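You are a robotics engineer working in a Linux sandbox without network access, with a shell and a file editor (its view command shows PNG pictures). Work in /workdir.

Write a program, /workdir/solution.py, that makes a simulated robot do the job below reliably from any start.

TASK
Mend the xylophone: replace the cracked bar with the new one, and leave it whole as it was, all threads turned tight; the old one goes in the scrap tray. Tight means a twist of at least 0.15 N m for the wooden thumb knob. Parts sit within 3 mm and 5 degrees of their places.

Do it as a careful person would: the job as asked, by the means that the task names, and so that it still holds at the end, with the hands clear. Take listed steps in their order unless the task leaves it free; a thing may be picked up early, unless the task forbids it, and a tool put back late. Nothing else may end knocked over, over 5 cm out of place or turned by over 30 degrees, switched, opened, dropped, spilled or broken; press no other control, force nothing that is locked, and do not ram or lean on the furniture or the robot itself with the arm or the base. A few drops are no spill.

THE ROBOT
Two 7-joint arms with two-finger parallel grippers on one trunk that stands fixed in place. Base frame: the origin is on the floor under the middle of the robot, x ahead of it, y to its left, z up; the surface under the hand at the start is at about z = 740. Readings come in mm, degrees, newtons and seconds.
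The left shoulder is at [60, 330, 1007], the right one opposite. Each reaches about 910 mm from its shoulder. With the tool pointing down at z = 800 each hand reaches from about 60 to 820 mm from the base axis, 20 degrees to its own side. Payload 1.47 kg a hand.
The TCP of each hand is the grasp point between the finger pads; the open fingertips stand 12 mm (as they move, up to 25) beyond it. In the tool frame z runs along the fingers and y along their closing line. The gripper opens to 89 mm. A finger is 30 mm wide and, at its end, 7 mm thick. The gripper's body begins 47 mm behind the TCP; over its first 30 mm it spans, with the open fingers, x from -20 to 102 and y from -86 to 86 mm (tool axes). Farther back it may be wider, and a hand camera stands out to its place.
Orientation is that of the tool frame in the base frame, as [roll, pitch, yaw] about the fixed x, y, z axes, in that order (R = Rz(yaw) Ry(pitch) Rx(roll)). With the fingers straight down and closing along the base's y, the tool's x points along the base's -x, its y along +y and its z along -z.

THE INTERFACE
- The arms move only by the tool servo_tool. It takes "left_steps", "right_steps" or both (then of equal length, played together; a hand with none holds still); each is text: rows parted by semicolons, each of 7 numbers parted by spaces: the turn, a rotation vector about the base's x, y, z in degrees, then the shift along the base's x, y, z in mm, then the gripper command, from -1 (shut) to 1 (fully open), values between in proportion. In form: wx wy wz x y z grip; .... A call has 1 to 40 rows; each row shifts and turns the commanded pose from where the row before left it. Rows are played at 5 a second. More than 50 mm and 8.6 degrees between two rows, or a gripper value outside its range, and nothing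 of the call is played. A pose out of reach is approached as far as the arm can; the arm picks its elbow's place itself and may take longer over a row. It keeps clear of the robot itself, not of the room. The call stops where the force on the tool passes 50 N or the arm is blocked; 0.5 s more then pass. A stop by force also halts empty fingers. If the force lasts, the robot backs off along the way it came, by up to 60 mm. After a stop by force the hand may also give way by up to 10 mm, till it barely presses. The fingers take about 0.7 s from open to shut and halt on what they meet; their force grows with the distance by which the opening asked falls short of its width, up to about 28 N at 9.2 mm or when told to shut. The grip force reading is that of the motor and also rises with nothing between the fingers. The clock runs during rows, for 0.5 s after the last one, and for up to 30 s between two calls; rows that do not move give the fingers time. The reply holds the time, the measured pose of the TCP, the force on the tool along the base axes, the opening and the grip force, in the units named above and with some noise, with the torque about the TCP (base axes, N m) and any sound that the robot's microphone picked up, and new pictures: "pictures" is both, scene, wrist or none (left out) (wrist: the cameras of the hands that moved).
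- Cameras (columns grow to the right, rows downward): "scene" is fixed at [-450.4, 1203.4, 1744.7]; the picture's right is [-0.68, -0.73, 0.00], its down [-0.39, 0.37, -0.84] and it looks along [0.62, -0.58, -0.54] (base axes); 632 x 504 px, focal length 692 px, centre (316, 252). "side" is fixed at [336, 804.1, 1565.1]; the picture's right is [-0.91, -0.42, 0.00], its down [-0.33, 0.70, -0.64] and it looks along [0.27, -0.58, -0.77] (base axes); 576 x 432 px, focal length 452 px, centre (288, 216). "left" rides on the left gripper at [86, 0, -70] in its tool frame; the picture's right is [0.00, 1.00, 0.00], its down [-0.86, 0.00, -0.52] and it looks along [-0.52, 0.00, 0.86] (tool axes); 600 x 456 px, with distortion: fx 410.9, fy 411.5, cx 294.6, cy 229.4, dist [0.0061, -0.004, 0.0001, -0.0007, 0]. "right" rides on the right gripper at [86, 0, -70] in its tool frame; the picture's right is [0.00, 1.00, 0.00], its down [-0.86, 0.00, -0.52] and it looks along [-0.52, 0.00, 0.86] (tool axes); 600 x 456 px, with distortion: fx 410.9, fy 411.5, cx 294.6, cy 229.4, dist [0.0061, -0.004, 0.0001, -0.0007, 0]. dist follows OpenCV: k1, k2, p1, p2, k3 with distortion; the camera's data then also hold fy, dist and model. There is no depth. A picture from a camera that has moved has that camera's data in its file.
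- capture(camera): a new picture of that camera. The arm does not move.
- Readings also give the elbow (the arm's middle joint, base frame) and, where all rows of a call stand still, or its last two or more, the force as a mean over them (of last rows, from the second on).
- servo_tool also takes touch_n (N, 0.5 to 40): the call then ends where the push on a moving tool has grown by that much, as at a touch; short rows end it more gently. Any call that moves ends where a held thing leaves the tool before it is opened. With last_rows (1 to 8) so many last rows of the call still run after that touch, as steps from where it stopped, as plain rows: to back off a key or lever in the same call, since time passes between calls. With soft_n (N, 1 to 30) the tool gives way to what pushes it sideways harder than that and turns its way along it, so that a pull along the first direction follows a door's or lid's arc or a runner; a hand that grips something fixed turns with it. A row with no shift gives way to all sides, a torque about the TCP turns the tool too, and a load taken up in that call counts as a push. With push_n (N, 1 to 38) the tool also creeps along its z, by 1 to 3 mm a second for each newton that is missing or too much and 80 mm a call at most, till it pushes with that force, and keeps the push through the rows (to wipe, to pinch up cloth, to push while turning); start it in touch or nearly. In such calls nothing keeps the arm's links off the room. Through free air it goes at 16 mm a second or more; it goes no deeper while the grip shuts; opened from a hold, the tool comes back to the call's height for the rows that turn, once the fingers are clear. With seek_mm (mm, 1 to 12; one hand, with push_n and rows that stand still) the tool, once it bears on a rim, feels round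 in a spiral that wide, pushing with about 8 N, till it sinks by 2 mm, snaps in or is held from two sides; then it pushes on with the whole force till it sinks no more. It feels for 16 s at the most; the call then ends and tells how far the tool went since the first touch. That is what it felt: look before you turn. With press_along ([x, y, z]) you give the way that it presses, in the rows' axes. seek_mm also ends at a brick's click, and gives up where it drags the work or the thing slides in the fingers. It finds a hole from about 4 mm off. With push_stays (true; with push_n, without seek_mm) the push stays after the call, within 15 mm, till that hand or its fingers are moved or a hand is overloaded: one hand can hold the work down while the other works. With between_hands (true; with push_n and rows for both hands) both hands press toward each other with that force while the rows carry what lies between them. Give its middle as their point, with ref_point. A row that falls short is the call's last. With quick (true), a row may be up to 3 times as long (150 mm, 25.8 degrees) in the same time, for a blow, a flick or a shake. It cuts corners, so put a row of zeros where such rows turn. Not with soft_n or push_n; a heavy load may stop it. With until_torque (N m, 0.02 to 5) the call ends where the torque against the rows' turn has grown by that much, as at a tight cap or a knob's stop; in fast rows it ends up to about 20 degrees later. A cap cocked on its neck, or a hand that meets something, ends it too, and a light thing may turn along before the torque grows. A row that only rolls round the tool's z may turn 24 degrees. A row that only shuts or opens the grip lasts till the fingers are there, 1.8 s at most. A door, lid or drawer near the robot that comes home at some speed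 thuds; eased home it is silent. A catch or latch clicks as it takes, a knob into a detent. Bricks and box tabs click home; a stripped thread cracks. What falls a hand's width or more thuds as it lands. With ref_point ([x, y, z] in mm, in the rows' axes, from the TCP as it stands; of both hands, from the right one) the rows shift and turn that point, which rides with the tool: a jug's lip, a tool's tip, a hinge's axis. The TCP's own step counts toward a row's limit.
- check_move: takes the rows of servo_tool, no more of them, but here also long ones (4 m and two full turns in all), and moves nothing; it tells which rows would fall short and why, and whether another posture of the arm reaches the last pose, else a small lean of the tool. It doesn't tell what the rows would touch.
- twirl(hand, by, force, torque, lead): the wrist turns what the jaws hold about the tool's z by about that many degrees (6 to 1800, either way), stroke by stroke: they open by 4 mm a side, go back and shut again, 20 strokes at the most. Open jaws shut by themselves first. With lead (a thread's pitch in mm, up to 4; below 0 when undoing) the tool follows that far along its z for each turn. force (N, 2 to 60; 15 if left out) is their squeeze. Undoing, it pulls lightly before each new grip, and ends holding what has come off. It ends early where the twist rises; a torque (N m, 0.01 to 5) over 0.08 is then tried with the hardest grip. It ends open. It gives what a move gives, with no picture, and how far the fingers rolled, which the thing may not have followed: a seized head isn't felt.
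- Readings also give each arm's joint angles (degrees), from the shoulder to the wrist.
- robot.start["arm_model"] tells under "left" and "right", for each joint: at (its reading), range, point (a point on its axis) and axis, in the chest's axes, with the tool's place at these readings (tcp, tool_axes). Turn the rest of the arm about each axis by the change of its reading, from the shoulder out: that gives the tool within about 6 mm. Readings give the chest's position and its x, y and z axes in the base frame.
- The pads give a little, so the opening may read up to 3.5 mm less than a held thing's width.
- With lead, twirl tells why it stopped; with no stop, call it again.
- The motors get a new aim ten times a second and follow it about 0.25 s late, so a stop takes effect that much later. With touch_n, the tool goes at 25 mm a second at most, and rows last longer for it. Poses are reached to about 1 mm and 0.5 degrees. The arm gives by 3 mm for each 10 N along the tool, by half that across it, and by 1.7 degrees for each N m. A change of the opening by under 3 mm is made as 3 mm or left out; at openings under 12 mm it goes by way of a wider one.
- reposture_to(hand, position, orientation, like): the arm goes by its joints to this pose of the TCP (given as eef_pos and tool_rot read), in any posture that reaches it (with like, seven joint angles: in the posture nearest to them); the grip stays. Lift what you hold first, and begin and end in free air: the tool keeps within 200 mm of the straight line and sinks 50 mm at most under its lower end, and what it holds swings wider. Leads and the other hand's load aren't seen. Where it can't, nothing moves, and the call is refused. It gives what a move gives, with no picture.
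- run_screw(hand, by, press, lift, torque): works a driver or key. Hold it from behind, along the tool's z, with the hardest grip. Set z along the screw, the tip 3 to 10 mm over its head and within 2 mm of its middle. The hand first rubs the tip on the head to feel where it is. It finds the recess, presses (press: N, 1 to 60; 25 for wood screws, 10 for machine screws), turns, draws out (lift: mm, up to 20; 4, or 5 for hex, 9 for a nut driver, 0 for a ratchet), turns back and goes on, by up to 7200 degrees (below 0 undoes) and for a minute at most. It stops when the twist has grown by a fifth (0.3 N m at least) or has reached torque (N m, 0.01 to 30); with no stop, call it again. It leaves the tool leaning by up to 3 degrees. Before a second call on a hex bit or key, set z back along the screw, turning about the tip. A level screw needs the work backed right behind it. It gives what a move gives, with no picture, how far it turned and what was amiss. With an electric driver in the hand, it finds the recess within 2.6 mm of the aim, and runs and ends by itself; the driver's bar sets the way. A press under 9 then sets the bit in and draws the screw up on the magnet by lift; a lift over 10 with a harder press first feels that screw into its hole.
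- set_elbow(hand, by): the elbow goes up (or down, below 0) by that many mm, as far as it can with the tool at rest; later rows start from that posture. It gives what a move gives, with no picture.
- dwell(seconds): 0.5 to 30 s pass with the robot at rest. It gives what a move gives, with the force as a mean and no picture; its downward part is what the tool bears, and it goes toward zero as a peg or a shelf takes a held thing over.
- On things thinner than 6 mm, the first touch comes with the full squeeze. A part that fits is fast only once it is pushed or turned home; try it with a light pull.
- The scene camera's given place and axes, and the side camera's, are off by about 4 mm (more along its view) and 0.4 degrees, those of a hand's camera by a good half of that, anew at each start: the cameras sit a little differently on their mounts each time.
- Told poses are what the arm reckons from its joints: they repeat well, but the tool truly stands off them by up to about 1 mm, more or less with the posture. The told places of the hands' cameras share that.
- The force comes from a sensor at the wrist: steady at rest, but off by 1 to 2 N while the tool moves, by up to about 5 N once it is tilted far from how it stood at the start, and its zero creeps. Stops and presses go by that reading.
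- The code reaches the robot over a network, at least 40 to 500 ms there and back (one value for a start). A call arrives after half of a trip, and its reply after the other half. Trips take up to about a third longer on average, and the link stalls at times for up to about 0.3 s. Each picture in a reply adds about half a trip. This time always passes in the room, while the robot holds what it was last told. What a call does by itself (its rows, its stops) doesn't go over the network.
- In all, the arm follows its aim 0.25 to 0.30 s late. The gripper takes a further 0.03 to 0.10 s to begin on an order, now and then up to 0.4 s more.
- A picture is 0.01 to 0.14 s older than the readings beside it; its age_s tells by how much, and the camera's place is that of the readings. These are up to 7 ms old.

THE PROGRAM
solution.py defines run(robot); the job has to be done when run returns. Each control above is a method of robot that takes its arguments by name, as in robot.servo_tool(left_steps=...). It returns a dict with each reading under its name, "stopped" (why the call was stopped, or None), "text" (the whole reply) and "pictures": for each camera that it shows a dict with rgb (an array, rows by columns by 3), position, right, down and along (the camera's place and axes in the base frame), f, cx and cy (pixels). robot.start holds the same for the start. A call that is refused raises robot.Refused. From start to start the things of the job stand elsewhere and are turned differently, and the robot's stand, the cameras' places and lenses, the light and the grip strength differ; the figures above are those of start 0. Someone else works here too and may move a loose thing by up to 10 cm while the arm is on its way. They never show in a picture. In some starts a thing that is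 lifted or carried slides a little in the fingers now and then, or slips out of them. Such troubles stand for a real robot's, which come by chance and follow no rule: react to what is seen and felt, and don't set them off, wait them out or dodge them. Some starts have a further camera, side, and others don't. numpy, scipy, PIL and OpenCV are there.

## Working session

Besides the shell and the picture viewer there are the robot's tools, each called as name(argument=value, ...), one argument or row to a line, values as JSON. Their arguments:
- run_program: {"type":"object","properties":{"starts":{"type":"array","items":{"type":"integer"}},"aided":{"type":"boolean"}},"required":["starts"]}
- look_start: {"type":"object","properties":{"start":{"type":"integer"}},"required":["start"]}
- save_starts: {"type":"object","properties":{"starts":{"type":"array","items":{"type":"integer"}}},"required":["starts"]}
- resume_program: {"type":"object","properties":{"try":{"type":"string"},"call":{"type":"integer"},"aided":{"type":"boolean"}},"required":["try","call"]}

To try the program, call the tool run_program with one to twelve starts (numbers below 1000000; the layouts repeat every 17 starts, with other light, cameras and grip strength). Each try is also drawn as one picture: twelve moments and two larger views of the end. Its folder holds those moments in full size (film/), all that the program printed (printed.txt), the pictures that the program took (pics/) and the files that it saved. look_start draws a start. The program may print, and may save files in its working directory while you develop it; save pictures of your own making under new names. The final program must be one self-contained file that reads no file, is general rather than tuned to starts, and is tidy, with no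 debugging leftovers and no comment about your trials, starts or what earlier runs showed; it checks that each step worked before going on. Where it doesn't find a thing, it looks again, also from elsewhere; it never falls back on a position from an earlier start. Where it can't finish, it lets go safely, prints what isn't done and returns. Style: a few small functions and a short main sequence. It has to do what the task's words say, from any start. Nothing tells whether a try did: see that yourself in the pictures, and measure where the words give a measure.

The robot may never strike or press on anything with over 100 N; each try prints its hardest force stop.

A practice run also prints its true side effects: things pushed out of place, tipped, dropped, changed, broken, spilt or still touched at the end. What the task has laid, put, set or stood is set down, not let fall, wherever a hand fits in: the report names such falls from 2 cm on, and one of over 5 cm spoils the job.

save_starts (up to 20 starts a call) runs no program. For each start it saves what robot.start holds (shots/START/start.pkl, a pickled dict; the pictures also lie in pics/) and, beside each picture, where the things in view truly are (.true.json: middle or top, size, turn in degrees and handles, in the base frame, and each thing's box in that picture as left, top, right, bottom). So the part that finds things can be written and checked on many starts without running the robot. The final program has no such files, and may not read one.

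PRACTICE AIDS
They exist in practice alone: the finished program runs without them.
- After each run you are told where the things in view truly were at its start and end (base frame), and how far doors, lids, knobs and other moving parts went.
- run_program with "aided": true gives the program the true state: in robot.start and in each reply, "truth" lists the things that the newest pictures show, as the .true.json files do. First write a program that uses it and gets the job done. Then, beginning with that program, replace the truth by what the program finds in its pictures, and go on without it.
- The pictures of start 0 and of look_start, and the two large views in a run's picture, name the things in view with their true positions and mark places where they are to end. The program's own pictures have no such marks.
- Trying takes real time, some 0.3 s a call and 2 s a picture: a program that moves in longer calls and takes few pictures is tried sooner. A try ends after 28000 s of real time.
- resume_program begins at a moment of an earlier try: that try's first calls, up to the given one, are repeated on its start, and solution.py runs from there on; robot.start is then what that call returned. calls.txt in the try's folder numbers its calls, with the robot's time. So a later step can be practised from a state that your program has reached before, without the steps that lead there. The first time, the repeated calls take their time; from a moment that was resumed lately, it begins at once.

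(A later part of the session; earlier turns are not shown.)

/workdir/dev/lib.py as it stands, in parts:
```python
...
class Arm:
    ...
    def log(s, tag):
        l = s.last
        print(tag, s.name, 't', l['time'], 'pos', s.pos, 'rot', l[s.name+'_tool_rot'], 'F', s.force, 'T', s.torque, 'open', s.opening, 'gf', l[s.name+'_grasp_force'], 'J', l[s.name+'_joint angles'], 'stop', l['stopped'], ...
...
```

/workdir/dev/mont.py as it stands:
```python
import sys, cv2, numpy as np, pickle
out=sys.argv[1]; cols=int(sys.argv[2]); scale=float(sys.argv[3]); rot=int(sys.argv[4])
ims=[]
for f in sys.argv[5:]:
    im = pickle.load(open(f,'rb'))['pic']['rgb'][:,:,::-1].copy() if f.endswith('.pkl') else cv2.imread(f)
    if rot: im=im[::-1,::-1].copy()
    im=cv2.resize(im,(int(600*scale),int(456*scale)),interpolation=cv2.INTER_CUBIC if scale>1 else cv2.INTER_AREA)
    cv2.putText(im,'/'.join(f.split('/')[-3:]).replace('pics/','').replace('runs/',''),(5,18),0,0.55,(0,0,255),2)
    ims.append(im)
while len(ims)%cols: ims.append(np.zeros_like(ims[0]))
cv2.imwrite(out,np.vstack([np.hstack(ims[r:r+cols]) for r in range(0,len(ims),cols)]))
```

run_program(
  starts=[0],
  aided=true,
)

```text
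start 0: the program ran to its end; ended at 180 s after 103 calls; force stops 0; side effects: wj green bar knob0 is still touched; picture: runs/006_start0/film.png
truly, at the start (base frame, mm): toy xylophone middle [641.0, 255.0, 765.0], turned -90.0 degrees; red bar middle [641.0, 363.0, 776.0], turned -90.0 degrees; orange bar middle [641.0, 309.0, 776.0], turned -90.0 degrees; yellow bar middle [641.0, 255.0, 776.0], turned -90.0 degrees; new bar middle [647.0, 558.0, 758.0], turned -98.0 degrees; blue bar middle [641.0, 147.0, 776.0], turned -90.0 degrees; wooden thumb knob middle [591.0, 363.0, 790.0], turned -90.0 degrees; wooden thumb knob middle [690.0, 363.0, 790.0], turned -90.0 degrees; wooden thumb knob middle [594.0, 309.0, 790.0], turned -90.0 degrees; wooden thumb knob middle [687.0, 309.0, 790.0], turned -90.0 degrees; wooden thumb knob middle [597.0, 255.0, 790.0], turned -90.0 degrees; wooden thumb knob middle [684.0, 255.0, 790.0], turned -90.0 degrees; wooden thumb knob middle [600.0, 201.0, 790.0], turned -90.0 degrees; wooden thumb knob middle [681.0, 201.0, 790.0], turned -90.0 degrees; wooden thumb knob middle [603.0, 147.0, 790.0], turned -90.0 degrees; wooden thumb knob middle [678.0, 147.0, 790.0], turned -90.0 degrees
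truly, at the end (base frame, mm): toy xylophone middle [640.0, 254.0, 765.0], turned -90.0 degrees; red bar middle [640.0, 362.0, 776.0], turned -90.0 degrees; orange bar middle [640.0, 308.0, 776.0], turned -90.0 degrees; yellow bar middle [640.0, 254.0, 776.0], turned -90.0 degrees; new bar middle [647.0, 558.0, 758.0], turned -98.0 degrees; blue bar middle [640.0, 146.0, 776.0], turned -90.0 degrees; wooden thumb knob middle [591.0, 362.0, 790.0], turned -90.0 degrees; wooden thumb knob middle [690.0, 362.0, 790.0], turned -90.0 degrees; wooden thumb knob middle [594.0, 308.0, 790.0], turned -90.0 degrees; wooden thumb knob middle [687.0, 308.0, 790.0], turned -90.0 degrees; wooden thumb knob middle [597.0, 254.0, 790.0], turned -90.0 degrees; wooden thumb knob middle [684.0, 254.0, 790.0], turned -90.0 degrees; wooden thumb knob middle [600.0, 201.0, 799.0], turned 179.0 degrees; wooden thumb knob middle [681.0, 200.0, 790.0], turned -90.0 degrees; wooden thumb knob middle [603.0, 146.0, 790.0], turned -90.0 degrees; wooden thumb knob middle [677.0, 146.0, 790.0], turned -90.0 degrees
```

```bash
cd /workdir; cat > dev/lg.sh <<'EOF'
#!/bin/bash
sed -E 's/^rows (left|right) //; s/J \[[^]]*\]//; s/stop None \{\}//; s/ +/ /g; s/\x27//g' $1/log.txt
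EOF
chmod +x dev/lg.sh; dev/lg.sh runs/006_start0 | cut -c1-210 | head -75
```

```text
t 3.3 pos [ 349.6 -400.4 999. ] rot [180.0, 0.1, -180.0] F [0.4 0.1 0. ] T [-0.01 0.04 0.01] open 88.8 gf 0.2 
t 9.1 pos [600.4 201.1 951. ] rot [179.9, 0.1, -0.1] F [0.3 0.2 0. ] T [-0.04 0.04 0. ] open 88.8 gf 0.1 
t 11.0 pos [600. 201.5 829.6] rot [-179.8, -0.1, -0.1] F [ 0. 0. -0.1] T [0. 0. 0.] open 34.9 gf 0.2 
t 12.3 pos [600.9 200.9 830.3] rot [-179.8, -0.1, 0.0] F [ 0.1 0.1 -0.1] T [-0.03 0.01 -0.01] open 34.9 gf 0.1 
t 13.7 pos [601. 201. 830.3] rot [179.8, 0.2, 0.5] F [-0.2 0.3 0. ] T [-0.05 -0.03 -0.01] open 34.9 gf 0.0 
t 15.0 pos [599.6 201.3 829.4] rot [179.8, 0.2, 0.0] F [ 0.1 0.2 -0.1] T [-0.03 0.03 0.01] open 34.9 gf 0.0 
t 16.4 pos [600.8 201.1 830.3] rot [-179.8, -0.1, -0.1] F [ 0. 0.2 -0.1] T [-0.04 0. 0. ] open 34.9 gf 0.1 
t 17.5 pos [600.7 201. 830.3] rot [-179.8, -0.1, -0.1] F [ 0.1 0.2 -0.1] T [-0.04 0.01 -0.01] open 34.9 gf 0.1 
t 18.6 pos [600.7 201. 830.3] rot [-179.8, -0.1, -0.1] F [ 0. 0.2 -0.1] T [-0.04 0. 0. ] open 34.9 gf 0.1 
t 19.8 pos [600.7 201. 830.3] rot [-179.8, -0.1, -0.1] F [ 0. 0.2 -0.1] T [-0.04 -0.01 0. ] open 34.9 gf 0.0 
t 20.9 pos [600.7 201. 830.3] rot [-179.8, -0.1, -0.1] F [ 0. 0.2 -0.1] T [-0.03 0.01 0. ] open 34.9 gf 0.0 
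t 22.1 pos [600.7 201. 830.3] rot [-179.8, -0.1, -0.1] F [0. 0.2 0. ] T [-0.04 0. 0. ] open 34.9 gf 0.1 
t 23.3 pos [599.7 201.6 830.2] rot [-179.8, -0.1, 0.0] F [0.1 0.1 0. ] T [-0.02 0.01 -0.01] open 34.9 gf 0.1 
t 24.4 pos [600.5 202.8 830.3] rot [-179.8, -0.1, 0.0] F [ 0.1 0. -0.2] T [0. 0.01 0. ] open 34.9 gf 0.0 
t 25.6 pos [600.4 202.7 830.3] rot [-179.8, -0.1, -0.1] F [ 0. 0.1 -0.2] T [0. 0. 0.] open 34.9 gf 0.1 
t 26.7 pos [600.5 202.6 829.3] rot [-179.8, -0.1, -0.1] F [0.1 0.1 0. ] T [-0.02 0.01 -0.01] open 34.9 gf 0.1 
t 27.8 pos [600.5 202.5 829.4] rot [-179.8, -0.1, -0.1] F [ 0.1 0.1 -0.1] T [-0.01 0.01 0. ] open 34.9 gf 0.0 
t 28.9 pos [600.5 202.5 829.4] rot [-179.8, -0.1, -0.1] F [ 0.1 0.1 -0.1] T [-0.02 0.01 0. ] open 34.9 gf 0.1 
t 30.2 pos [600.8 200.5 808.7] rot [179.8, -0.1, -0.1] F [ 0. 0.2 -0.1] T [-0.03 0. 0. ] open 34.9 gf 0.0 
t 32.6 pos [600.1 201.3 808.4] rot [-180.0, -0.2, -135.1] F [ 0. 0.1 -0.2] T [-0.03 0. 0. ] open 34.9 gf 0.1 
t 33.9 pos [600.1 200.9 808.8] rot [180.0, -0.2, -135.2] F [-0.3 0.6 0.1] T [-0.14 -0.07 0. ] open 24.8 gf 27.6 
t 35.3 pos [600.1 200.9 808.8] rot [180.0, -0.2, -133.4] F [ 0.5 -0.1 -0.3] T [ 0.08 0.13 -0.05] open 24.8 gf 27.7 
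t 36.6 pos [600.1 200.9 808.8] rot [180.0, -0.2, -131.3] F [ 1.3 -0.6 -0.4] T [ 0.01 0.02 -0.05] open 24.8 gf 28.3 
t 38.0 pos [600.1 200.9 808.8] rot [180.0, -0.2, -129.3] F [ 0.7 -0.2 0. ] T [-0.07 -0.06 -0.04] open 24.8 gf 27.7 
t 39.3 pos [600.2 200.8 808.7] rot [180.0, -0.2, -127.3] F [-0.3 0.9 0.8] T [ 0.04 0.13 -0.01] open 24.8 gf 28.4 
t 40.6 pos [600.1 200.8 808.7] rot [180.0, -0.2, -125.1] F [-0.2 0.3 -0.1] T [-0.12 -0.15 -0.02] open 24.8 gf 28.1 
t 42.0 pos [600.1 200.8 808.7] rot [-180.0, -0.2, -123.4] F [ 1.8 -0.8 0. ] T [-0.02 0.02 -0.01] open 24.8 gf 28.4 
t 43.4 pos [600.1 200.8 808.7] rot [179.9, -0.2, -121.2] F [-0.5 0.6 0.5] T [-0.08 -0.12 -0.03] open 24.8 gf 27.9 
t 44.7 pos [600.1 200.8 808.7] rot [179.9, -0.2, -119.2] F [ 0.5 -0.4 0. ] T [-0.04 0.01 -0.02] open 24.8 gf 27.9 
TRUTH [(toy xy, [640.0, 255.0, 765.0], -90.0, 0, [740.0, 790.0]), (new ba, [647.0, 558.0, 758.0], -98.0, 0, [752.0, 764.0]), (wooden, [600.0, 201.0, 790.0], -75.0, 0, [782.0, 799.0]), (wooden, [681.0, 201.0, 79
t 48.9 pos [599.6 201.5 809.6] rot [179.8, -0.3, 135.2] F [0.3 2.8 0.2] T [-0.05 0.04 -0.02] open 24.8 gf 28.0 
TRUTH [(toy xy, [640.0, 255.0, 765.0], -90.0, 0, [740.0, 790.0]), (new ba, [647.0, 558.0, 758.0], -98.0, 0, [752.0, 764.0]), (wooden, [600.0, 201.0, 791.0], 180.0, 0, [783.0, 800.0]), (wooden, [681.0, 201.0, 79
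t 51.0 pos [599.6 201.4 809.6] rot [179.6, -0.4, 135.2] F [ 1.1 2.6 -1.6] T [0.02 0.02 0.02] open 24.8 gf 27.4 
t 52.3 pos [599.9 201.4 809.6] rot [179.9, -0.1, 134.9] F [-1.3 3.1 -0.9] T [ 0.08 -0.02 0.01] open 24.8 gf 28.2 
t 53.6 pos [601.4 199.5 811.2] rot [-179.8, 0.2, 134.8] F [ 0.1 0.2 -0.2] T [-0.03 0.01 0. ] open 34.9 gf 0.1 
t 57.2 pos [601.2 200.5 810.3] rot [-179.6, 0.4, -135.5] F [ 0. 0.5 -0.3] T [-0.07 0. 0.01] open 34.9 gf 0.0 
t 58.8 pos [600.9 201. 810.2] rot [-179.8, 0.4, -135.3] F [-2.2 2.1 0.4] T [-0.01 0.05 0. ] open 24.8 gf 27.4 
t 62.3 pos [600.9 200.7 810.7] rot [-179.8, 0.2, 134.7] F [-2.2 2.1 0.8] T [-0.01 -0.01 0. ] open 24.8 gf 28.0 
TRUTH [(toy xy, [641.0, 254.0, 765.0], -90.0, 0, [740.0, 790.0]), (new ba, [647.0, 558.0, 758.0], -98.0, 0, [752.0, 764.0]), (wooden, [600.0, 200.0, 792.0], 89.0, 0, [783.0, 800.0]), (wooden, [681.0, 200.0, 790
t 64.5 pos [601. 200.7 810.7] rot [-179.7, 0.1, 134.6] F [-2.3 2.1 0.6] T [0.06 0.01 0.01] open 24.8 gf 28.1 
t 66.0 pos [601. 200.7 810.7] rot [-179.8, 0.2, 134.5] F [ 0.8 0.3 -3.1] T [ 0.05 -0.07 0. ] open 24.8 gf 28.0 
t 67.3 pos [600.7 200.7 810.7] rot [-179.8, 0.3, 135.0] F [ 1.1 1.9 -2.7] T [-0.05 -0.03 -0.01] open 24.8 gf 27.7 
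t 68.7 pos [600.6 200.5 812.3] rot [-179.8, 0.0, 135.0] F [ 0. 0.1 -0.2] T [-0.03 -0.01 0.01] open 34.9 gf 0.1 
t 72.2 pos [600.2 200.5 811.6] rot [-179.8, 0.0, -135.0] F [-0.1 0.2 -0.1] T [-0.03 -0.02 0. ] open 34.9 gf 0.1 
t 73.5 pos [600.2 200.7 811.8] rot [-179.8, 0.1, -134.9] F [-0.7 0.8 0.1] T [-0.04 0. 0.01] open 24.8 gf 28.0 
t 77.1 pos [600.2 200.8 812.5] rot [179.8, 0.2, 135.3] F [0.1 1.3 2.2] T [-0.03 0.01 0.01] open 24.8 gf 28.0 
TRUTH [(toy xy, [640.0, 254.0, 765.0], -90.0, 0, [740.0, 790.0]), (new ba, [647.0, 558.0, 758.0], -98.0, 0, [752.0, 764.0]), (wooden, [600.0, 200.0, 793.0], 0.0, 0, [784.0, 801.0]), (wooden, [681.0, 200.0, 790.
t 79.3 pos [600.2 200.8 812.5] rot [179.8, 0.2, 135.0] F [0.7 0.6 0.1] T [-0.03 -0.02 0.01] open 24.8 gf 28.4 
t 80.8 pos [600.2 200.8 812.5] rot [179.8, 0.2, 135.0] F [ 1. 0.1 -2.5] T [-0.02 -0.06 0.01] open 24.8 gf 28.1 
t 82.2 pos [600.4 200.7 812.5] rot [-179.9, -0.3, 135.0] F [-2.2 0.7 1.1] T [ 0.08 -0.09 -0.01] open 24.8 gf 27.9 
t 83.5 pos [600.4 200.6 811.5] rot [-179.9, -0.3, 135.0] F [ 0. 0. -0.2] T [-0.01 -0.01 0. ] open 34.9 gf 0.1 
t 87.1 pos [600.7 200.1 811.7] rot [-179.5, -0.2, -134.8] F [ 0.2 0.5 -0.3] T [-0.07 0.02 0. ] open 34.9 gf 0.0 
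t 88.6 pos [600.6 200.5 811.8] rot [-179.6, -0.2, -134.7] F [-0.9 1.2 0. ] T [-0.01 0.04 0. ] open 24.8 gf 27.9 
t 92.2 pos [601. 200.8 812.4] rot [-179.5, -0.1, 135.4] F [ 0. 0.1 -0.3] T [0. 0.04 0. ] open 24.8 gf 27.6 
TRUTH [(toy xy, [641.0, 254.0, 765.0], -90.0, 0, [740.0, 790.0]), (new ba, [647.0, 558.0, 758.0], -98.0, 0, [752.0, 764.0]), (wooden, [600.0, 200.0, 793.0], -91.0, 0, [785.0, 802.0]), (wooden, [681.0, 200.0, 79
t 94.4 pos [601. 200.8 812.4] rot [-179.5, -0.1, 135.3] F [-0.1 0.1 -0.3] T [0. 0.01 0.02] open 24.8 gf 28.1 
t 96.0 pos [601. 200.8 812.4] rot [-179.5, -0.1, 135.3] F [ 0.7 -0.1 -2.9] T [-0.01 -0.01 0.03] open 24.8 gf 28.3 
t 98.1 pos [600.9 200.6 812.5] rot [-180.0, -0.1, 134.7] F [ 0.4 -0.2 -0.5] T [-0.04 0.04 0. ] open 24.8 gf 28.1 
t 100.2 pos [599.6 201.4 812.5] rot [179.9, -0.1, 134.7] F [ 0. -0.1 -0.2] T [0.02 0. 0.01] open 34.9 gf 0.0 
t 103.7 pos [599.6 201.2 812.8] rot [179.8, -0.2, -135.1] F [ 0. 0.1 -0.2] T [-0.01 0. 0.01] open 34.9 gf 0.1 
t 105.0 pos [599.8 200.6 813. ] rot [179.9, -0.3, -135.0] F [ 0.4 -0.8 0.1] T [-0.03 -0.02 0.01] open 24.8 gf 27.7 
t 108.5 pos [599.5 201.2 813.6] rot [179.7, 0.0, 135.4] F [-1.9 1.7 3.4] T [ 0.06 -0.02 -0.03] open 24.8 gf 27.9 
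TRUTH [(toy xy, [640.0, 254.0, 765.0], -90.0, 0, [740.0, 790.0]), (new ba, [647.0, 558.0, 758.0], -98.0, 0, [752.0, 764.0]), (wooden, [600.0, 200.0, 794.0], 179.0, 0, [786.0, 803.0]), (wooden, [680.0, 200.0, 79
t 110.7 pos [599.5 201.1 813.6] rot [179.7, 0.0, 135.0] F [0.8 0.5 0.3] T [-0.01 0. 0.01] open 24.8 gf 27.8 
t 112.2 pos [599.5 201.1 813.5] rot [179.7, 0.0, 135.0] F [ 0.4 0.3 -0.1] T [-0.01 0.01 0. ] open 24.8 gf 28.0 
t 113.8 pos [599.5 201.3 814. ] rot [179.7, -0.1, 135.0] F [-0.6 1.4 -3.8] T [0.02 0.05 0.01] open 24.8 gf 27.6 
t 115.1 pos [600.8 200.4 814.4] rot [179.9, 0.0, 135.1] F [-0.4 1.4 -2.3] T [ 0.07 -0.09 0.02] open 24.8 gf 27.9 
t 116.5 pos [600.9 200.5 815.3] rot [179.9, 0.0, 135.1] F [ 0. 0.2 -0.1] T [-0.02 0. 0. ] open 34.9 gf 0.1 
t 120.1 pos [600.6 200.4 815.1] rot [-179.7, 0.0, -135.3] F [ 0.1 0.2 -0.3] T [-0.03 0.01 0. ] open 34.9 gf 0.0 
t 121.5 pos [600.5 200.2 815. ] rot [-179.7, 0.0, -135.2] F [ 0.4 0. -0.1] T [-0.02 0.01 -0.01] open 24.8 gf 27.5 
t 125.0 pos [600.4 200.7 815.7] rot [180.0, -0.1, 135.3] F [0. 0. 2.7] T [-0.07 0.09 -0.03] open 24.8 gf 27.8 
TRUTH [(toy xy, [641.0, 254.0, 765.0], -90.0, 0, [740.0, 790.0]), (new ba, [647.0, 558.0, 758.0], -98.0, 0, [752.0, 764.0]), (wooden, [600.0, 200.0, 795.0], 90.0, 0, [786.0, 803.0]), (wooden, [681.0, 200.0, 790
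t 127.1 pos [600.4 200.8 815.7] rot [-179.9, 0.0, 135.0] F [ 0.8 -0.2 0.3] T [-0.1 0.06 0.02] open 24.8 gf 28.0 
t 128.7 pos [600.4 200.8 815.7] rot [179.9, 0.0, 134.9] F [0.1 0.1 0. ] T [-0.04 0.01 0. ] open 24.8 gf 27.4 
t 130.2 pos [600.3 200.8 815.8] rot [180.0, -0.2, 134.9] F [-0.6 1.3 -4.3] T [-0.03 0.06 0.02] open 24.8 gf 27.8 
```

```bash
cd /workdir; dev/lg.sh runs/006_start0 | cut -c1-190 | tail -n +76 | sed -E 's/\(toy.*764.0\]\), //' | tail -32
```

```text
t 131.5 pos [600.5 200.5 815.5] rot [179.8, 0.0, 134.9] F [-2.2 1.5 -0.3] T [ 0. 0.04 -0.01] open 24.8 gf 27.9 
t 132.8 pos [600.9 200.6 815. ] rot [179.9, 0.4, 134.8] F [ 0.1 0. -0.2] T [-0.01 0.02 -0.01] open 34.9 gf 0.1 
t 136.4 pos [600.8 200.7 815.4] rot [179.9, 0.3, -135.4] F [ 0.2 0.3 -0.1] T [-0.03 0.03 0. ] open 34.9 gf 0.0 
t 137.7 pos [600.8 200.5 815.5] rot [179.9, 0.3, -135.2] F [ 0.2 -0.1 0.1] T [-0.02 0.03 0.01] open 24.8 gf 27.7 
t 141.2 pos [601. 200.5 816.4] rot [180.0, 0.3, 135.2] F [-0.8 0.3 2.6] T [0. 0. 0.01] open 24.8 gf 27.9 
TRUTH [(wooden, [600.0, 200.0, 796.0], 0.0, 0, [787.0, 804.0]), (wooden,
t 143.4 pos [601. 200.5 816.3] rot [-179.9, 0.3, 135.0] F [ 0.3 -0.1 0.4] T [-0.02 -0.01 0. ] open 24.8 gf 27.5 
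t 144.9 pos [601. 200.5 816.3] rot [-179.9, 0.2, 134.9] F [ 0.1 0.1 -0.2] T [-0.02 0.02 0. ] open 24.8 gf 28.2 
t 146.5 pos [600.6 200.8 816.6] rot [-179.8, 0.1, 134.9] F [-0.4 0.5 -4. ] T [-0.03 0.04 -0.02] open 24.8 gf 27.6 
t 147.8 pos [600.6 200.6 816.4] rot [180.0, 0.2, 134.9] F [-2.2 0.9 0.1] T [0.01 0.03 0.02] open 24.8 gf 28.2 
t 149.2 pos [600.5 200.6 815.4] rot [-179.9, 0.2, 134.9] F [-0.1 0.1 -0.1] T [-0.01 -0.01 0. ] open 34.9 gf 0.1 
t 152.7 pos [600.3 201.2 815.9] rot [-179.9, 0.1, -135.0] F [-0.1 0.2 -0.5] T [-0.04 0. 0.01] open 34.9 gf 0.0 
t 154.1 pos [600.3 201. 816.1] rot [-179.9, 0.1, -134.9] F [ 0.4 -0.3 -0.1] T [-0.03 0. 0.01] open 24.8 gf 27.9 
t 157.6 pos [600.3 200.6 816.7] rot [-179.9, 0.3, 135.3] F [-0.9 -0.1 2.6] T [-0.02 0.01 0.02] open 24.8 gf 28.2 
TRUTH [(wooden, [600.0, 200.0, 796.0], -91.0, 0, [788.0, 805.0]), (woode
t 159.8 pos [600.3 200.6 816.6] rot [-179.9, 0.3, 135.0] F [ 0.2 -0.2 0.1] T [-0.05 -0.02 0.01] open 24.8 gf 28.0 
t 161.3 pos [600.3 200.6 816.6] rot [-179.9, 0.3, 135.0] F [ 0.1 0.1 -0.2] T [-0.04 0. 0. ] open 24.8 gf 27.7 
t 162.8 pos [599.9 200.8 816.8] rot [-179.8, 0.2, 134.9] F [-0.6 0.4 -4.1] T [-0.05 0.06 -0.01] open 24.8 gf 27.7 
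t 164.2 pos [600.3 200.5 816.6] rot [179.9, 0.2, 134.9] F [-2.3 -0.9 -1.6] T [-0.1 0.11 0.03] open 24.8 gf 27.8 
t 165.5 pos [601.5 200.7 816.9] rot [179.8, -0.3, 135.1] F [ 0. 0.5 -0.1] T [-0.07 0. 0.01] open 34.9 gf 0.0 
t 169.0 pos [600.7 201.4 816.9] rot [179.9, 0.0, -135.1] F [ 0.1 0.2 -0.3] T [-0.04 0.01 -0.01] open 34.9 gf 0.1 
t 170.4 pos [600.7 201.3 816.9] rot [179.9, 0.0, -134.9] F [ 0.1 0.3 -0.1] T [-0.03 0.02 0. ] open 24.8 gf 27.8 
t 173.9 pos [601.1 200.2 817.2] rot [179.6, 0.1, 135.4] F [-2. -1.6 0.2] T [-0.09 0.07 0. ] open 24.8 gf 28.1 
TRUTH [(wooden, [600.0, 201.0, 796.0], 180.0, 0, [788.0, 805.0]), (woode
t 176.1 pos [601.1 200.2 817.2] rot [179.6, 0.1, 135.4] F [-1.9 -1.6 0. ] T [-0.08 0.07 0. ] open 24.8 gf 27.8 
t 177.6 pos [601. 200.4 817.7] rot [179.6, 0.1, 135.4] F [-1.9 -1.6 -0.4] T [-0.09 0.08 0. ] open 24.8 gf 28.1 
t 179.2 pos [601.2 201.2 819.1] rot [179.4, 0.1, 135.2] F [ 0. 0.2 -0.3] T [-0.02 0. -0.01] open 24.8 gf 28.0 
TRUTH [(wooden, [600.0, 201.0, 799.0], 179.0, 0, [790.0, 807.0]), (woode
```

```bash
cd /workdir; cat > dev/lib2.py <<'EOF'
import numpy as np, cv2, pickle
from scipy.spatial.transform import Rotation as Rot
_log = open('log.txt', 'w')
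def print(*a):
    _log.write(' '.join(str(x) for x in a) + '\n'); _log.flush()
def down(yaw=0.0):
    return Rot.from_euler('xyz', [180, 0, yaw], degrees=True)
class Arm:
    def __init__(s, robot, name, grip=1.0):
        s.robot, s.name, s.last, s.grip = robot, name, robot.start, grip
        s.p, s.R = s.pos, s.rot
    @property
    def pos(s): return np.array(s.last[s.name + '_eef_pos'], float)
    @property
    def rot(s): return Rot.from_euler('xyz', s.last[s.name + '_tool_rot'], degrees=True)
    @property
    def force(s): return np.array(s.last[s.name + '_ft_force'], float)
    @property
    def torque(s): return np.array(s.last[s.name + '_torque'], float)
    @property
    def opening(s): return s.last[s.name + '_opening']
    def rows(s, rows, tag='', **kw):
        txt = '; '.join(' '.join('%.4f' % v for v in r) for r in rows)
        s.last = s.robot.servo_tool(**{s.name + '_steps': txt}, **kw)
        for r in rows:
            s.p = s.p + r[3:6]; s.R = Rot.from_rotvec(r[:3], degrees=True) * s.R
        s.log(tag)
        if s.last['stopped'] or 'push_n' in kw: s.p, s.R = s.pos, s.rot
        return s.last
    def log(s, tag):
        l = s.last
        print(tag, l['time'], 'pos', s.pos, 'err', (s.pos - s.p).round(1), 'rot', l[s.name+'_tool_rot'], 'F', s.force, 'T', s.torque, 'op', s.opening, l['stopped'] or '', {k: v for k, v in l.items() if not k.startswith(('left','right','chest','pictures','text','time','stopped','truth','arm_model'))} or '')
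    def go(s, p=None, yaw=None, step=40, hold=1, **kw):
        d = np.zeros(3) if p is None else np.array(p, float) - s.p
        w = np.zeros(3) if yaw is None else (down(yaw) * s.R.inv()).as_rotvec(degrees=True)
        n = max(1, int(np.ceil(np.linalg.norm(d) / step)), int(np.ceil(np.linalg.norm(w) / 8)))
        return s.rows([[*(w / n), *(d / n), s.grip]] * n + [[0]*6 + [s.grip]] * hold, **kw)
    def up(s, dz, **kw): return s.go(s.p + [0, 0, dz], **kw)
    def spin(s, deg, dz=0, per=23, hold=1, **kw):
        n = int(np.ceil(abs(deg) / per))
        return s.rows([[0, 0, deg / n, 0, 0, dz / n, s.grip]] * n + [[0] * 6 + [s.grip]] * hold, **kw)
    def jaw(s, mm):
        s.grip = float(np.clip(mm / 89 * 2 - 1, -1, 1)); s.rows([[0] * 6 + [s.grip]], tag='jaw')
    def snap(s, tag, cam=None):
        r = s.robot.capture(camera=cam or s.name)
        pickle.dump({'pic': r['pictures'][cam or s.name], 'pos': s.pos, 'rot': s.rot.as_matrix(), 'truth': r.get('truth'), 'opening': s.opening}, open(tag + '.pkl', 'wb'))
def tr(robot, y=201):
    r = robot.capture(camera='side')
    out = [(t['name'][:3], t['centre'], t['yaw'], t['tilt']) for t in r.get('truth') or [] if (abs(t['centre'][1]-y)<25 or 'xylo' in t['name'] or 'crack' in t['name'] or 'new' in t['name'] or t['centre'][2] < 770)]
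    print('TRUTH', out); return out
EOF
cat > dev/e6.py <<'EOF'
def run(robot):
    L = Arm(robot, 'left', -1)
    L.up(25); L.go([600, 200.5, 845], 0); L.snap('heldknob')
    L.go([510, 230, 845], 0); L.go([510, 230, 775]); L.go([510, 230, 760], touch_n=3, step=2, hold=0, tag='park')
    L.jaw(45); L.up(60); L.snap('parked')
    L.go([510, 230, 850]); L.go([680.8, 200.2, 850], 0); L.jaw(35); L.spin(135); L.go([680.8, 200.2, 809])
    for k in range(12):
        L.spin(-270); L.jaw(0); L.spin(270, 0.75, tag='undo')
        if k >= 6:
            L.up(3, hold=2, tag='pull')
            if L.force[2] > -1.2: break
            L.up(-3)
        L.jaw(35)
    L.up(30); L.spin(-135); L.go([680, 200.5, 845], 0)
    L.go([510, 170, 845], 0); L.go([510, 170, 775]); L.go([510, 170, 760], touch_n=3, step=2, hold=0, tag='park')
    L.jaw(48); L.up(90); L.snap('parked2'); tr(robot)
    L.go([640.4, 200.3, 850], 0); L.snap('nobarknobs')
    L.go([640.4, 200.3, 792], touch_n=4); L.snap('atbar'); L.jaw(0); L.snap('gripbar')
    L.up(5, hold=2); L.up(25, step=5, hold=2); L.snap('barup'); L.up(30, hold=2); tr(robot)
    L.go([623, -40, 852]); L.snap('overscrap'); L.go([623, -40, 785]); L.go([623, -40, 760], touch_n=3, step=2, hold=0, tag='scrap')
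    L.jaw(50); L.up(90); L.snap('scrapped'); tr(robot)
    L.go([620, 200, 860], 0); L.snap('studs1'); L.go([640.4, 200.3, 830], 0); L.snap('studs2')
    L.up(30); L.go([647, 558, 860], -8); L.go([647, 558, 774], step=20); L.snap('atnew'); L.jaw(0); L.up(80); L.snap('newheld')
    L.go([640.4, 200.3, 854], 0); L.snap('newover1'); L.go([640.4, 200.3, 820], 0); L.snap('newover2'); tr(robot)
    L.go([640.4, 200.3, 786], touch_n=4, step=2, hold=0, tag='insert'); L.snap('newin'); tr(robot)
EOF
cat dev/lib2.py dev/e6.py > solution.py
```

```text
(no output)
```

resume_program(
  try="006_start0",
  call=103,
  aided=true,
)

```text
start 0: the program ran to its end; ended at 373 s after 102 calls; force stops 0; side effects: wj green bar is still touched; picture: runs/007_start0/film.png
truly, at the start (base frame, mm): toy xylophone middle [641.0, 255.0, 765.0], turned -90.0 degrees; red bar middle [641.0, 363.0, 776.0], turned -90.0 degrees; orange bar middle [641.0, 309.0, 776.0], turned -90.0 degrees; yellow bar middle [641.0, 255.0, 776.0], turned -90.0 degrees; new bar middle [647.0, 558.0, 758.0], turned -98.0 degrees; blue bar middle [641.0, 147.0, 776.0], turned -90.0 degrees; wooden thumb knob middle [591.0, 363.0, 790.0], turned -90.0 degrees; wooden thumb knob middle [690.0, 363.0, 790.0], turned -90.0 degrees; wooden thumb knob middle [594.0, 309.0, 790.0], turned -90.0 degrees; wooden thumb knob middle [687.0, 309.0, 790.0], turned -90.0 degrees; wooden thumb knob middle [597.0, 255.0, 790.0], turned -90.0 degrees; wooden thumb knob middle [684.0, 255.0, 790.0], turned -90.0 degrees; wooden thumb knob middle [600.0, 201.0, 790.0], turned -90.0 degrees; wooden thumb knob middle [681.0, 201.0, 790.0], turned -90.0 degrees; wooden thumb knob middle [603.0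, 147.0, 790.0], turned -90.0 degrees; wooden thumb knob middle [678.0, 147.0, 790.0], turned -90.0 degrees
truly, at the end (base frame, mm): toy xylophone middle [640.0, 254.0, 765.0], turned -90.0 degrees; red bar middle [641.0, 362.0, 776.0], turned -90.0 degrees; orange bar middle [640.0, 308.0, 776.0], turned -90.0 degrees; yellow bar middle [640.0, 254.0, 776.0], turned -90.0 degrees; new bar middle [641.0, 199.0, 776.0], turned -90.0 degrees; blue bar middle [640.0, 146.0, 776.0], turned -90.0 degrees; wooden thumb knob middle [591.0, 362.0, 790.0], turned -90.0 degrees; wooden thumb knob middle [690.0, 362.0, 790.0], turned -90.0 degrees; wooden thumb knob middle [594.0, 308.0, 790.0], turned -90.0 degrees; wooden thumb knob middle [687.0, 308.0, 790.0], turned -90.0 degrees; wooden thumb knob middle [597.0, 254.0, 790.0], turned -90.0 degrees; wooden thumb knob middle [684.0, 254.0, 790.0], turned -90.0 degrees; wooden thumb knob middle [511.0, 230.0, 748.0], turned 44.0 degrees; wooden thumb knob middle [508.0, 170.0, 748.0], turned 45.0 degrees; wooden thumb knob middle [602.0, 146.0, 790.0], turned -90.0 degrees; wooden thumb knob middle [677.0, 146.0, 790.0], turned -90.0 degrees
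```

```bash
cd /workdir; dev/lg.sh runs/007_start0 | cut -c1-230 | grep -v "^jaw"
```

```text
 181.1 pos [601.3 201.3 844.5] err [0.1 0.2 0. ] rot [179.7, 0.0, 135.2] F [ 0. 0.1 -0.3] T [ 0. -0.01 -0.01] op 24.8 
 185.7 pos [599.5 201.1 844.4] err [-0.5 0.6 -0.6] rot [-179.5, -0.2, -0.1] F [ 0. 0.2 -0.2] T [-0.02 0.01 0. ] op 24.8 
 188.8 pos [510.3 229.9 845.6] err [ 0.3 -0.1 0.6] rot [-179.5, -0.2, 0.0] F [-0.1 0.3 -0.2] T [-0.05 0. 0. ] op 24.8 
 190.3 pos [509.7 229.6 774.7] err [-0.3 -0.4 -0.3] rot [-179.5, -0.2, 0.0] F [ 0. 0.1 -0.1] T [-0.01 0.01 0. ] op 24.8 
park 192.4 pos [510.7 230. 769.3] err [0.7 0. 9.3] rot [-179.5, -0.2, 0.0] F [0. 0.3 0.1] T [-0.04 0.01 0. ] op 24.8 stopped in row 6 (left hand): the force on the tool changed by as much as was asked; the commanded pose now lies 
 195.3 pos [509.6 229.6 828.8] err [-1.1 -0.4 -0.5] rot [-179.5, -0.2, 0.0] F [-0.1 0.1 -0.1] T [-0.01 -0.01 0. ] op 44.8 
 197.3 pos [509.4 229.7 849.6] err [-0.6 -0.3 -0.4] rot [-179.5, -0.2, 0.0] F [ 0.2 0. -0.3] T [0.01 0.04 0. ] op 44.8 
 200.2 pos [679.9 200.6 849.8] err [-0.9 0.4 -0.2] rot [179.7, 0.0, 0.0] F [-0.1 -0.1 0. ] T [0.01 0. 0. ] op 44.8 
 203.8 pos [679.7 200.8 849.6] err [-1.1 0.6 -0.4] rot [-180.0, 0.0, 134.9] F [-0.1 0.3 -0.1] T [-0.03 -0.01 0. ] op 34.9 
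 205.4 pos [679. 200.6 807.6] err [-1.8 0.4 -1.4] rot [-179.9, -0.1, 134.7] F [0.1 0.1 0. ] T [-0.03 0.01 0. ] op 34.9 
 208.9 pos [679.6 200.5 808.2] err [-1.2 0.3 -0.8] rot [-180.0, 0.1, -134.9] F [-0.1 0.1 -0.2] T [-0.03 0. 0. ] op 34.9 
undo 213.8 pos [679. 201.3 809.2] err [-1.8 1.1 -0.5] rot [179.7, -0.1, 134.9] F [-2.2 1.6 -0.9] T [-0.03 0.01 0.02] op 24.8 
 218.8 pos [679.8 200.4 809.2] err [-1. 0.2 -0.5] rot [179.8, 0.1, -135.0] F [ 0. 0.4 -0.3] T [-0.05 0.02 0. ] op 34.9 
undo 224.4 pos [679.6 200.6 810.4] err [-1.2 0.4 -0.1] rot [179.8, 0.2, 135.0] F [ 0.2 0. -0.5] T [ 0. -0.03 0.02] op 24.8 
 230.1 pos [679.4 200.2 811.2] err [-1.4 0. 0.7] rot [-180.0, 0.1, -135.2] F [-0.2 0.4 -0.2] T [-0.05 -0.02 0.01] op 34.9 
undo 234.9 pos [679.2 200.8 811.9] err [-1.6 0.6 0.6] rot [179.6, -0.1, 135.3] F [-1.7 2.3 0.8] T [-0.04 0.01 0.01] op 24.8 
 239.8 pos [679.9 201. 812.2] err [-0.9 0.8 1. ] rot [179.7, 0.2, -135.2] F [0.1 0.5 0. ] T [-0.08 0.02 0. ] op 34.9 
undo 244.7 pos [679.8 200.7 812.9] err [-1. 0.5 0.9] rot [179.9, 0.2, 134.9] F [0.3 0.8 0.1] T [-0.18 0.07 -0.01] op 24.8 
 249.6 pos [679.5 200.3 813.3] err [-1.3 0.1 1.3] rot [-180.0, 0.2, -135.0] F [ 0.1 0.2 -0.1] T [-0.02 0.02 0.01] op 34.9 
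undo 254.5 pos [679.4 201. 814.1] err [-1.4 0.8 1.4] rot [179.8, -0.1, 135.1] F [-2.1 2.1 1.1] T [-0.02 -0.03 -0.01] op 24.8 
 259.4 pos [679.9 200.4 814.3] err [-0.9 0.2 1.5] rot [179.6, 0.2, -135.3] F [-0.2 0.4 0. ] T [-0.06 -0.02 0. ] op 34.9 
undo 264.2 pos [679.4 200.8 815.4] err [-1.4 0.6 1.9] rot [179.5, 0.1, 135.1] F [-0.7 1. 0. ] T [ 0.01 -0.12 0.03] op 24.8 
 269.1 pos [679.5 200.4 815.9] err [-1.3 0.2 2.4] rot [179.9, 0.1, -135.2] F [0. 0.3 0. ] T [-0.05 0. 0. ] op 34.9 
undo 274.0 pos [679.5 200.9 816.8] err [-1.3 0.7 2.5] rot [179.8, 0.1, 134.9] F [-0.1 0.1 0. ] T [-0.05 -0.02 0.01] op 24.8 
pull 275.5 pos [679.5 200.9 817.8] err [-1.3 0.7 0.5] rot [179.8, 0.1, 134.9] F [-0.3 0. -4.7] T [-0.01 -0.09 0.03] op 24.8 
 276.8 pos [680.4 201.5 817. ] err [-0.4 1.3 2.8] rot [179.9, 0.1, 134.9] F [ 1. 1.9 -1.8] T [-0.04 0.07 0.01] op 24.8 
 281.7 pos [679.9 200.6 816.5] err [-0.9 0.4 2.2] rot [179.9, 0.1, -135.1] F [0. 0.1 0.1] T [-0.02 0. 0. ] op 34.9 
undo 286.6 pos [679.1 201.4 817.3] err [-1.7 1.2 2.3] rot [179.7, 0.1, 135.2] F [-2. 2. -1.2] T [-0.01 -0.01 0. ] op 24.8 
pull 288.1 pos [679.9 201. 819.4] err [-0.9 0.8 1.4] rot [179.6, 0.1, 135.1] F [-0.5 1.4 -5.1] T [ 0.01 -0.03 0.02] op 24.8 
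 289.4 pos [680.5 200.7 818.1] err [-0.3 0.5 3.1] rot [179.7, 0.1, 135.0] F [ 1.3 0.6 -1.7] T [-0.04 0.06 0. ] op 24.8 
 294.7 pos [679.8 199.9 817.6] err [-1. -0.3 2.6] rot [179.8, 0.1, -135.3] F [-0.1 0.3 0. ] T [-0.05 -0.01 0.01] op 34.9 
undo 299.6 pos [679.7 200.6 819.5] err [-1.1 0.4 3.8] rot [179.8, 0.1, 135.2] F [-0.1 0.2 -0.2] T [-0.03 -0.01 0.01] op 24.8 
pull 301.2 pos [679.7 200.5 822.5] err [-1.1 0.3 3.8] rot [179.8, 0.1, 135.1] F [0. 0.4 0. ] T [-0.06 -0.01 0. ] op 24.8 
 302.7 pos [679.8 200.6 852.4] err [-1. 0.4 3.6] rot [179.8, 0.1, 135.0] F [0. 0.2 0.2] T [-0.03 0. 0.01] op 24.8 
 305.0 pos [679.5 200.1 852. ] err [-1.3 -0.1 3.2] rot [179.8, -0.1, 0.1] F [-0.3 0.1 -0.3] T [-0.02 -0.04 0.01] op 24.8 
 306.3 pos [678.8 200.7 848.2] err [-1.2 0.2 3.2] rot [179.8, -0.1, 0.2] F [-0.2 0.2 0. ] T [-0.03 -0.02 0. ] op 24.8 
 308.4 pos [508.7 170.6 848.4] err [-1.3 0.6 3.4] rot [179.8, -0.1, 0.3] F [ 0. 0.1 -0.1] T [-0.01 0.01 0.01] op 24.8 
 310.0 pos [508.6 170. 777.8] err [-1.4 0. 2.8] rot [179.8, -0.1, 0.2] F [0. 0.2 0.2] T [-0.03 0.01 0.01] op 24.8 
park 312.3 pos [509.5 169.8 770.1] err [-0.5 -0.2 10.1] rot [179.8, -0.1, 0.2] F [0. 0.3 0.5] T [-0.04 0.01 0.01] op 24.8 stopped in row 7 (left hand): the force on the tool changed by as much as was asked; the commanded pose now 
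 315.6 pos [509.2 170. 860.3] err [-0.3 0.2 0.2] rot [179.8, -0.1, 0.2] F [-0.2 0.2 -0.1] T [-0.03 -0.03 0. ] op 48.0 
TRUTH [(toy, [640.0, 254.0, 765.0], -90.0, 0), (new, [647.0, 558.0, 758.0], -98.0, 0), (woo, [511.0, 230.0, 748.0], 44.0, 0), (woo, [508.0, 170.0, 748.0], 45.0, 0)]
 319.2 pos [639.9 201.2 850. ] err [-0.5 0.9 -0. ] rot [180.0, 0.2, -0.1] F [ 0.1 0.1 -0.1] T [-0.01 0.03 0. ] op 48.0 
 323.3 pos [640. 200.7 797.9] err [-0.4 0.4 5.9] rot [180.0, 0.2, -0.1] F [0. 0.1 0.6] T [0.02 0.02 0.02] op 48.0 stopped in row 3 (left hand): the force on the tool changed by as much as was asked; the commanded pose now lies on 
 327.4 pos [640.2 200.6 802.8] err [ 0.2 -0.1 -0.1] rot [180.0, 0.1, -0.1] F [ 0.1 0.1 -0.5] T [-0.02 0.02 0. ] op 34.0 
 329.7 pos [639.9 200.8 827.4] err [-0.1 0.1 -0.5] rot [180.0, 0.2, -0.1] F [ 0. 0.2 -0.5] T [-0.04 0.01 0.01] op 34.0 
 331.9 pos [639.5 200.5 857.9] err [-0.5 -0.2 0. ] rot [180.0, 0.1, -0.2] F [ 0. 0.2 -0.4] T [-0.03 0.01 0.01] op 34.0 
TRUTH [(toy, [640.0, 254.0, 765.0], -90.0, 0), (new, [647.0, 558.0, 758.0], -98.0, 0), (woo, [511.0, 230.0, 748.0], 44.0, 0), (woo, [508.0, 170.0, 748.0], 45.0, 0)]
 335.2 pos [622.7 -39.7 851.8] err [-0.3 0.3 -0.2] rot [180.0, 0.1, -0.1] F [ 0. 0.1 -0.4] T [-0.01 0.01 0.02] op 34.0 
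 337.4 pos [623.3 -40.5 785.5] err [ 0.3 -0.5 0.5] rot [180.0, 0.1, -0.1] F [ 0. 0.3 -0.5] T [-0.04 0. 0.01] op 34.0 
scrap 340.1 pos [623.5 -40.2 772.3] err [ 0.5 -0.2 12.3] rot [180.0, 0.1, -0.1] F [-0.2 0.3 0.4] T [-0.06 -0.03 0.01] op 34.0 stopped in row 9 (left hand): the force on the tool changed by as much as was asked; the commanded pose 
 343.3 pos [623.5 -40.5 862.6] err [ 0. -0.3 0.3] rot [179.9, 0.1, -0.1] F [-0.1 0. -0.1] T [ 0. -0.01 0.01] op 50.4 
TRUTH [(toy, [640.0, 254.0, 765.0], -90.0, 0), (new, [647.0, 558.0, 758.0], -98.0, 0), (woo, [511.0, 230.0, 748.0], 44.0, 0), (woo, [508.0, 170.0, 748.0], 45.0, 0)]
 347.2 pos [619.3 200.4 860.4] err [-0.7 0.4 0.4] rot [179.9, 0.1, -0.1] F [-0.2 0.1 0.1] T [-0.02 -0.02 0.01] op 50.4 
 349.3 pos [639.8 200.6 830.1] err [-0.6 0.3 0.1] rot [180.0, 0.1, -0.2] F [-0.1 0.1 0.2] T [-0.01 -0.02 0.01] op 50.4 
 351.4 pos [639.9 200.4 860.9] err [-0.5 0.1 0.9] rot [180.0, 0.1, -0.2] F [0. 0.1 0. ] T [-0.01 0.01 0. ] op 50.4 
 354.3 pos [646.2 557.9 860.2] err [-0.8 -0.1 0.2] rot [-179.9, -0.1, -7.9] F [0. 0.5 0. ] T [-0.06 0. 0.01] op 50.4 
 356.4 pos [646. 557.8 774.3] err [-1. -0.2 0.3] rot [179.9, 0.2, -7.9] F [-0.1 0.2 0.2] T [-0.02 -0.01 0.01] op 50.4 
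 359.9 pos [646.6 557.7 854.6] err [-0.4 -0.3 0.6] rot [179.9, 0.1, -7.9] F [0.2 0.2 0.1] T [-0.03 0.03 0.01] op 34.0 
 363.7 pos [639.9 199.8 854.3] err [-0.5 -0.5 0.3] rot [-180.0, 0.3, 0.0] F [ 0.1 0.4 -0.5] T [-0.05 0.02 0.02] op 34.0 
 365.8 pos [639.6 200.3 820. ] err [-0.8 0. 0. ] rot [179.9, 0.3, 0.1] F [ 0.2 0.2 -0.3] T [-0.03 0.04 0.01] op 34.0 
TRUTH [(toy, [640.0, 254.0, 765.0], -90.0, 0), (new, [640.0, 200.0, 804.0], -90.0, 0), (woo, [511.0, 230.0, 748.0], 44.0, 0), (woo, [508.0, 170.0, 748.0], 45.0, 0)]
insert 371.3 pos [640.3 199.9 792.7] err [-0.1 -0.4 6.7] rot [179.9, 0.2, 0.1] F [-0.4 0.4 0.5] T [-0.03 -0.04 0.02] op 34.0 stopped in row 17 (left hand): the force on the tool changed by as much as was asked; the commanded pose 
TRUTH [(toy, [640.0, 254.0, 765.0], -90.0, 0), (new, [641.0, 199.0, 776.0], -90.0, 0), (woo, [511.0, 230.0, 748.0], 44.0, 0), (woo, [508.0, 170.0, 748.0], 45.0, 0)]
```

```bash
cd /workdir; R=runs/007_start0; python3 dev/mont.py dev/a.jpg 3 1 0 $R/heldknob.pkl $R/parked.pkl $R/parked2.pkl $R/nobarknobs.pkl $R/atbar.pkl $R/barup.pkl $R/overscrap.pkl $R/scrapped.pkl $R/studs1.pkl $R/studs2.pkl $R/newover2.pkl $R/newin.pkl; grep -m1 "stopped in row" $R/log.txt | cut -c100-500
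```

```text
04  0.01  0.  ] op 24.8 stopped in row 6 (left hand): the force on the tool changed by as much as was asked; the commanded pose now lies on the row's line, as far along as the tool got 
```

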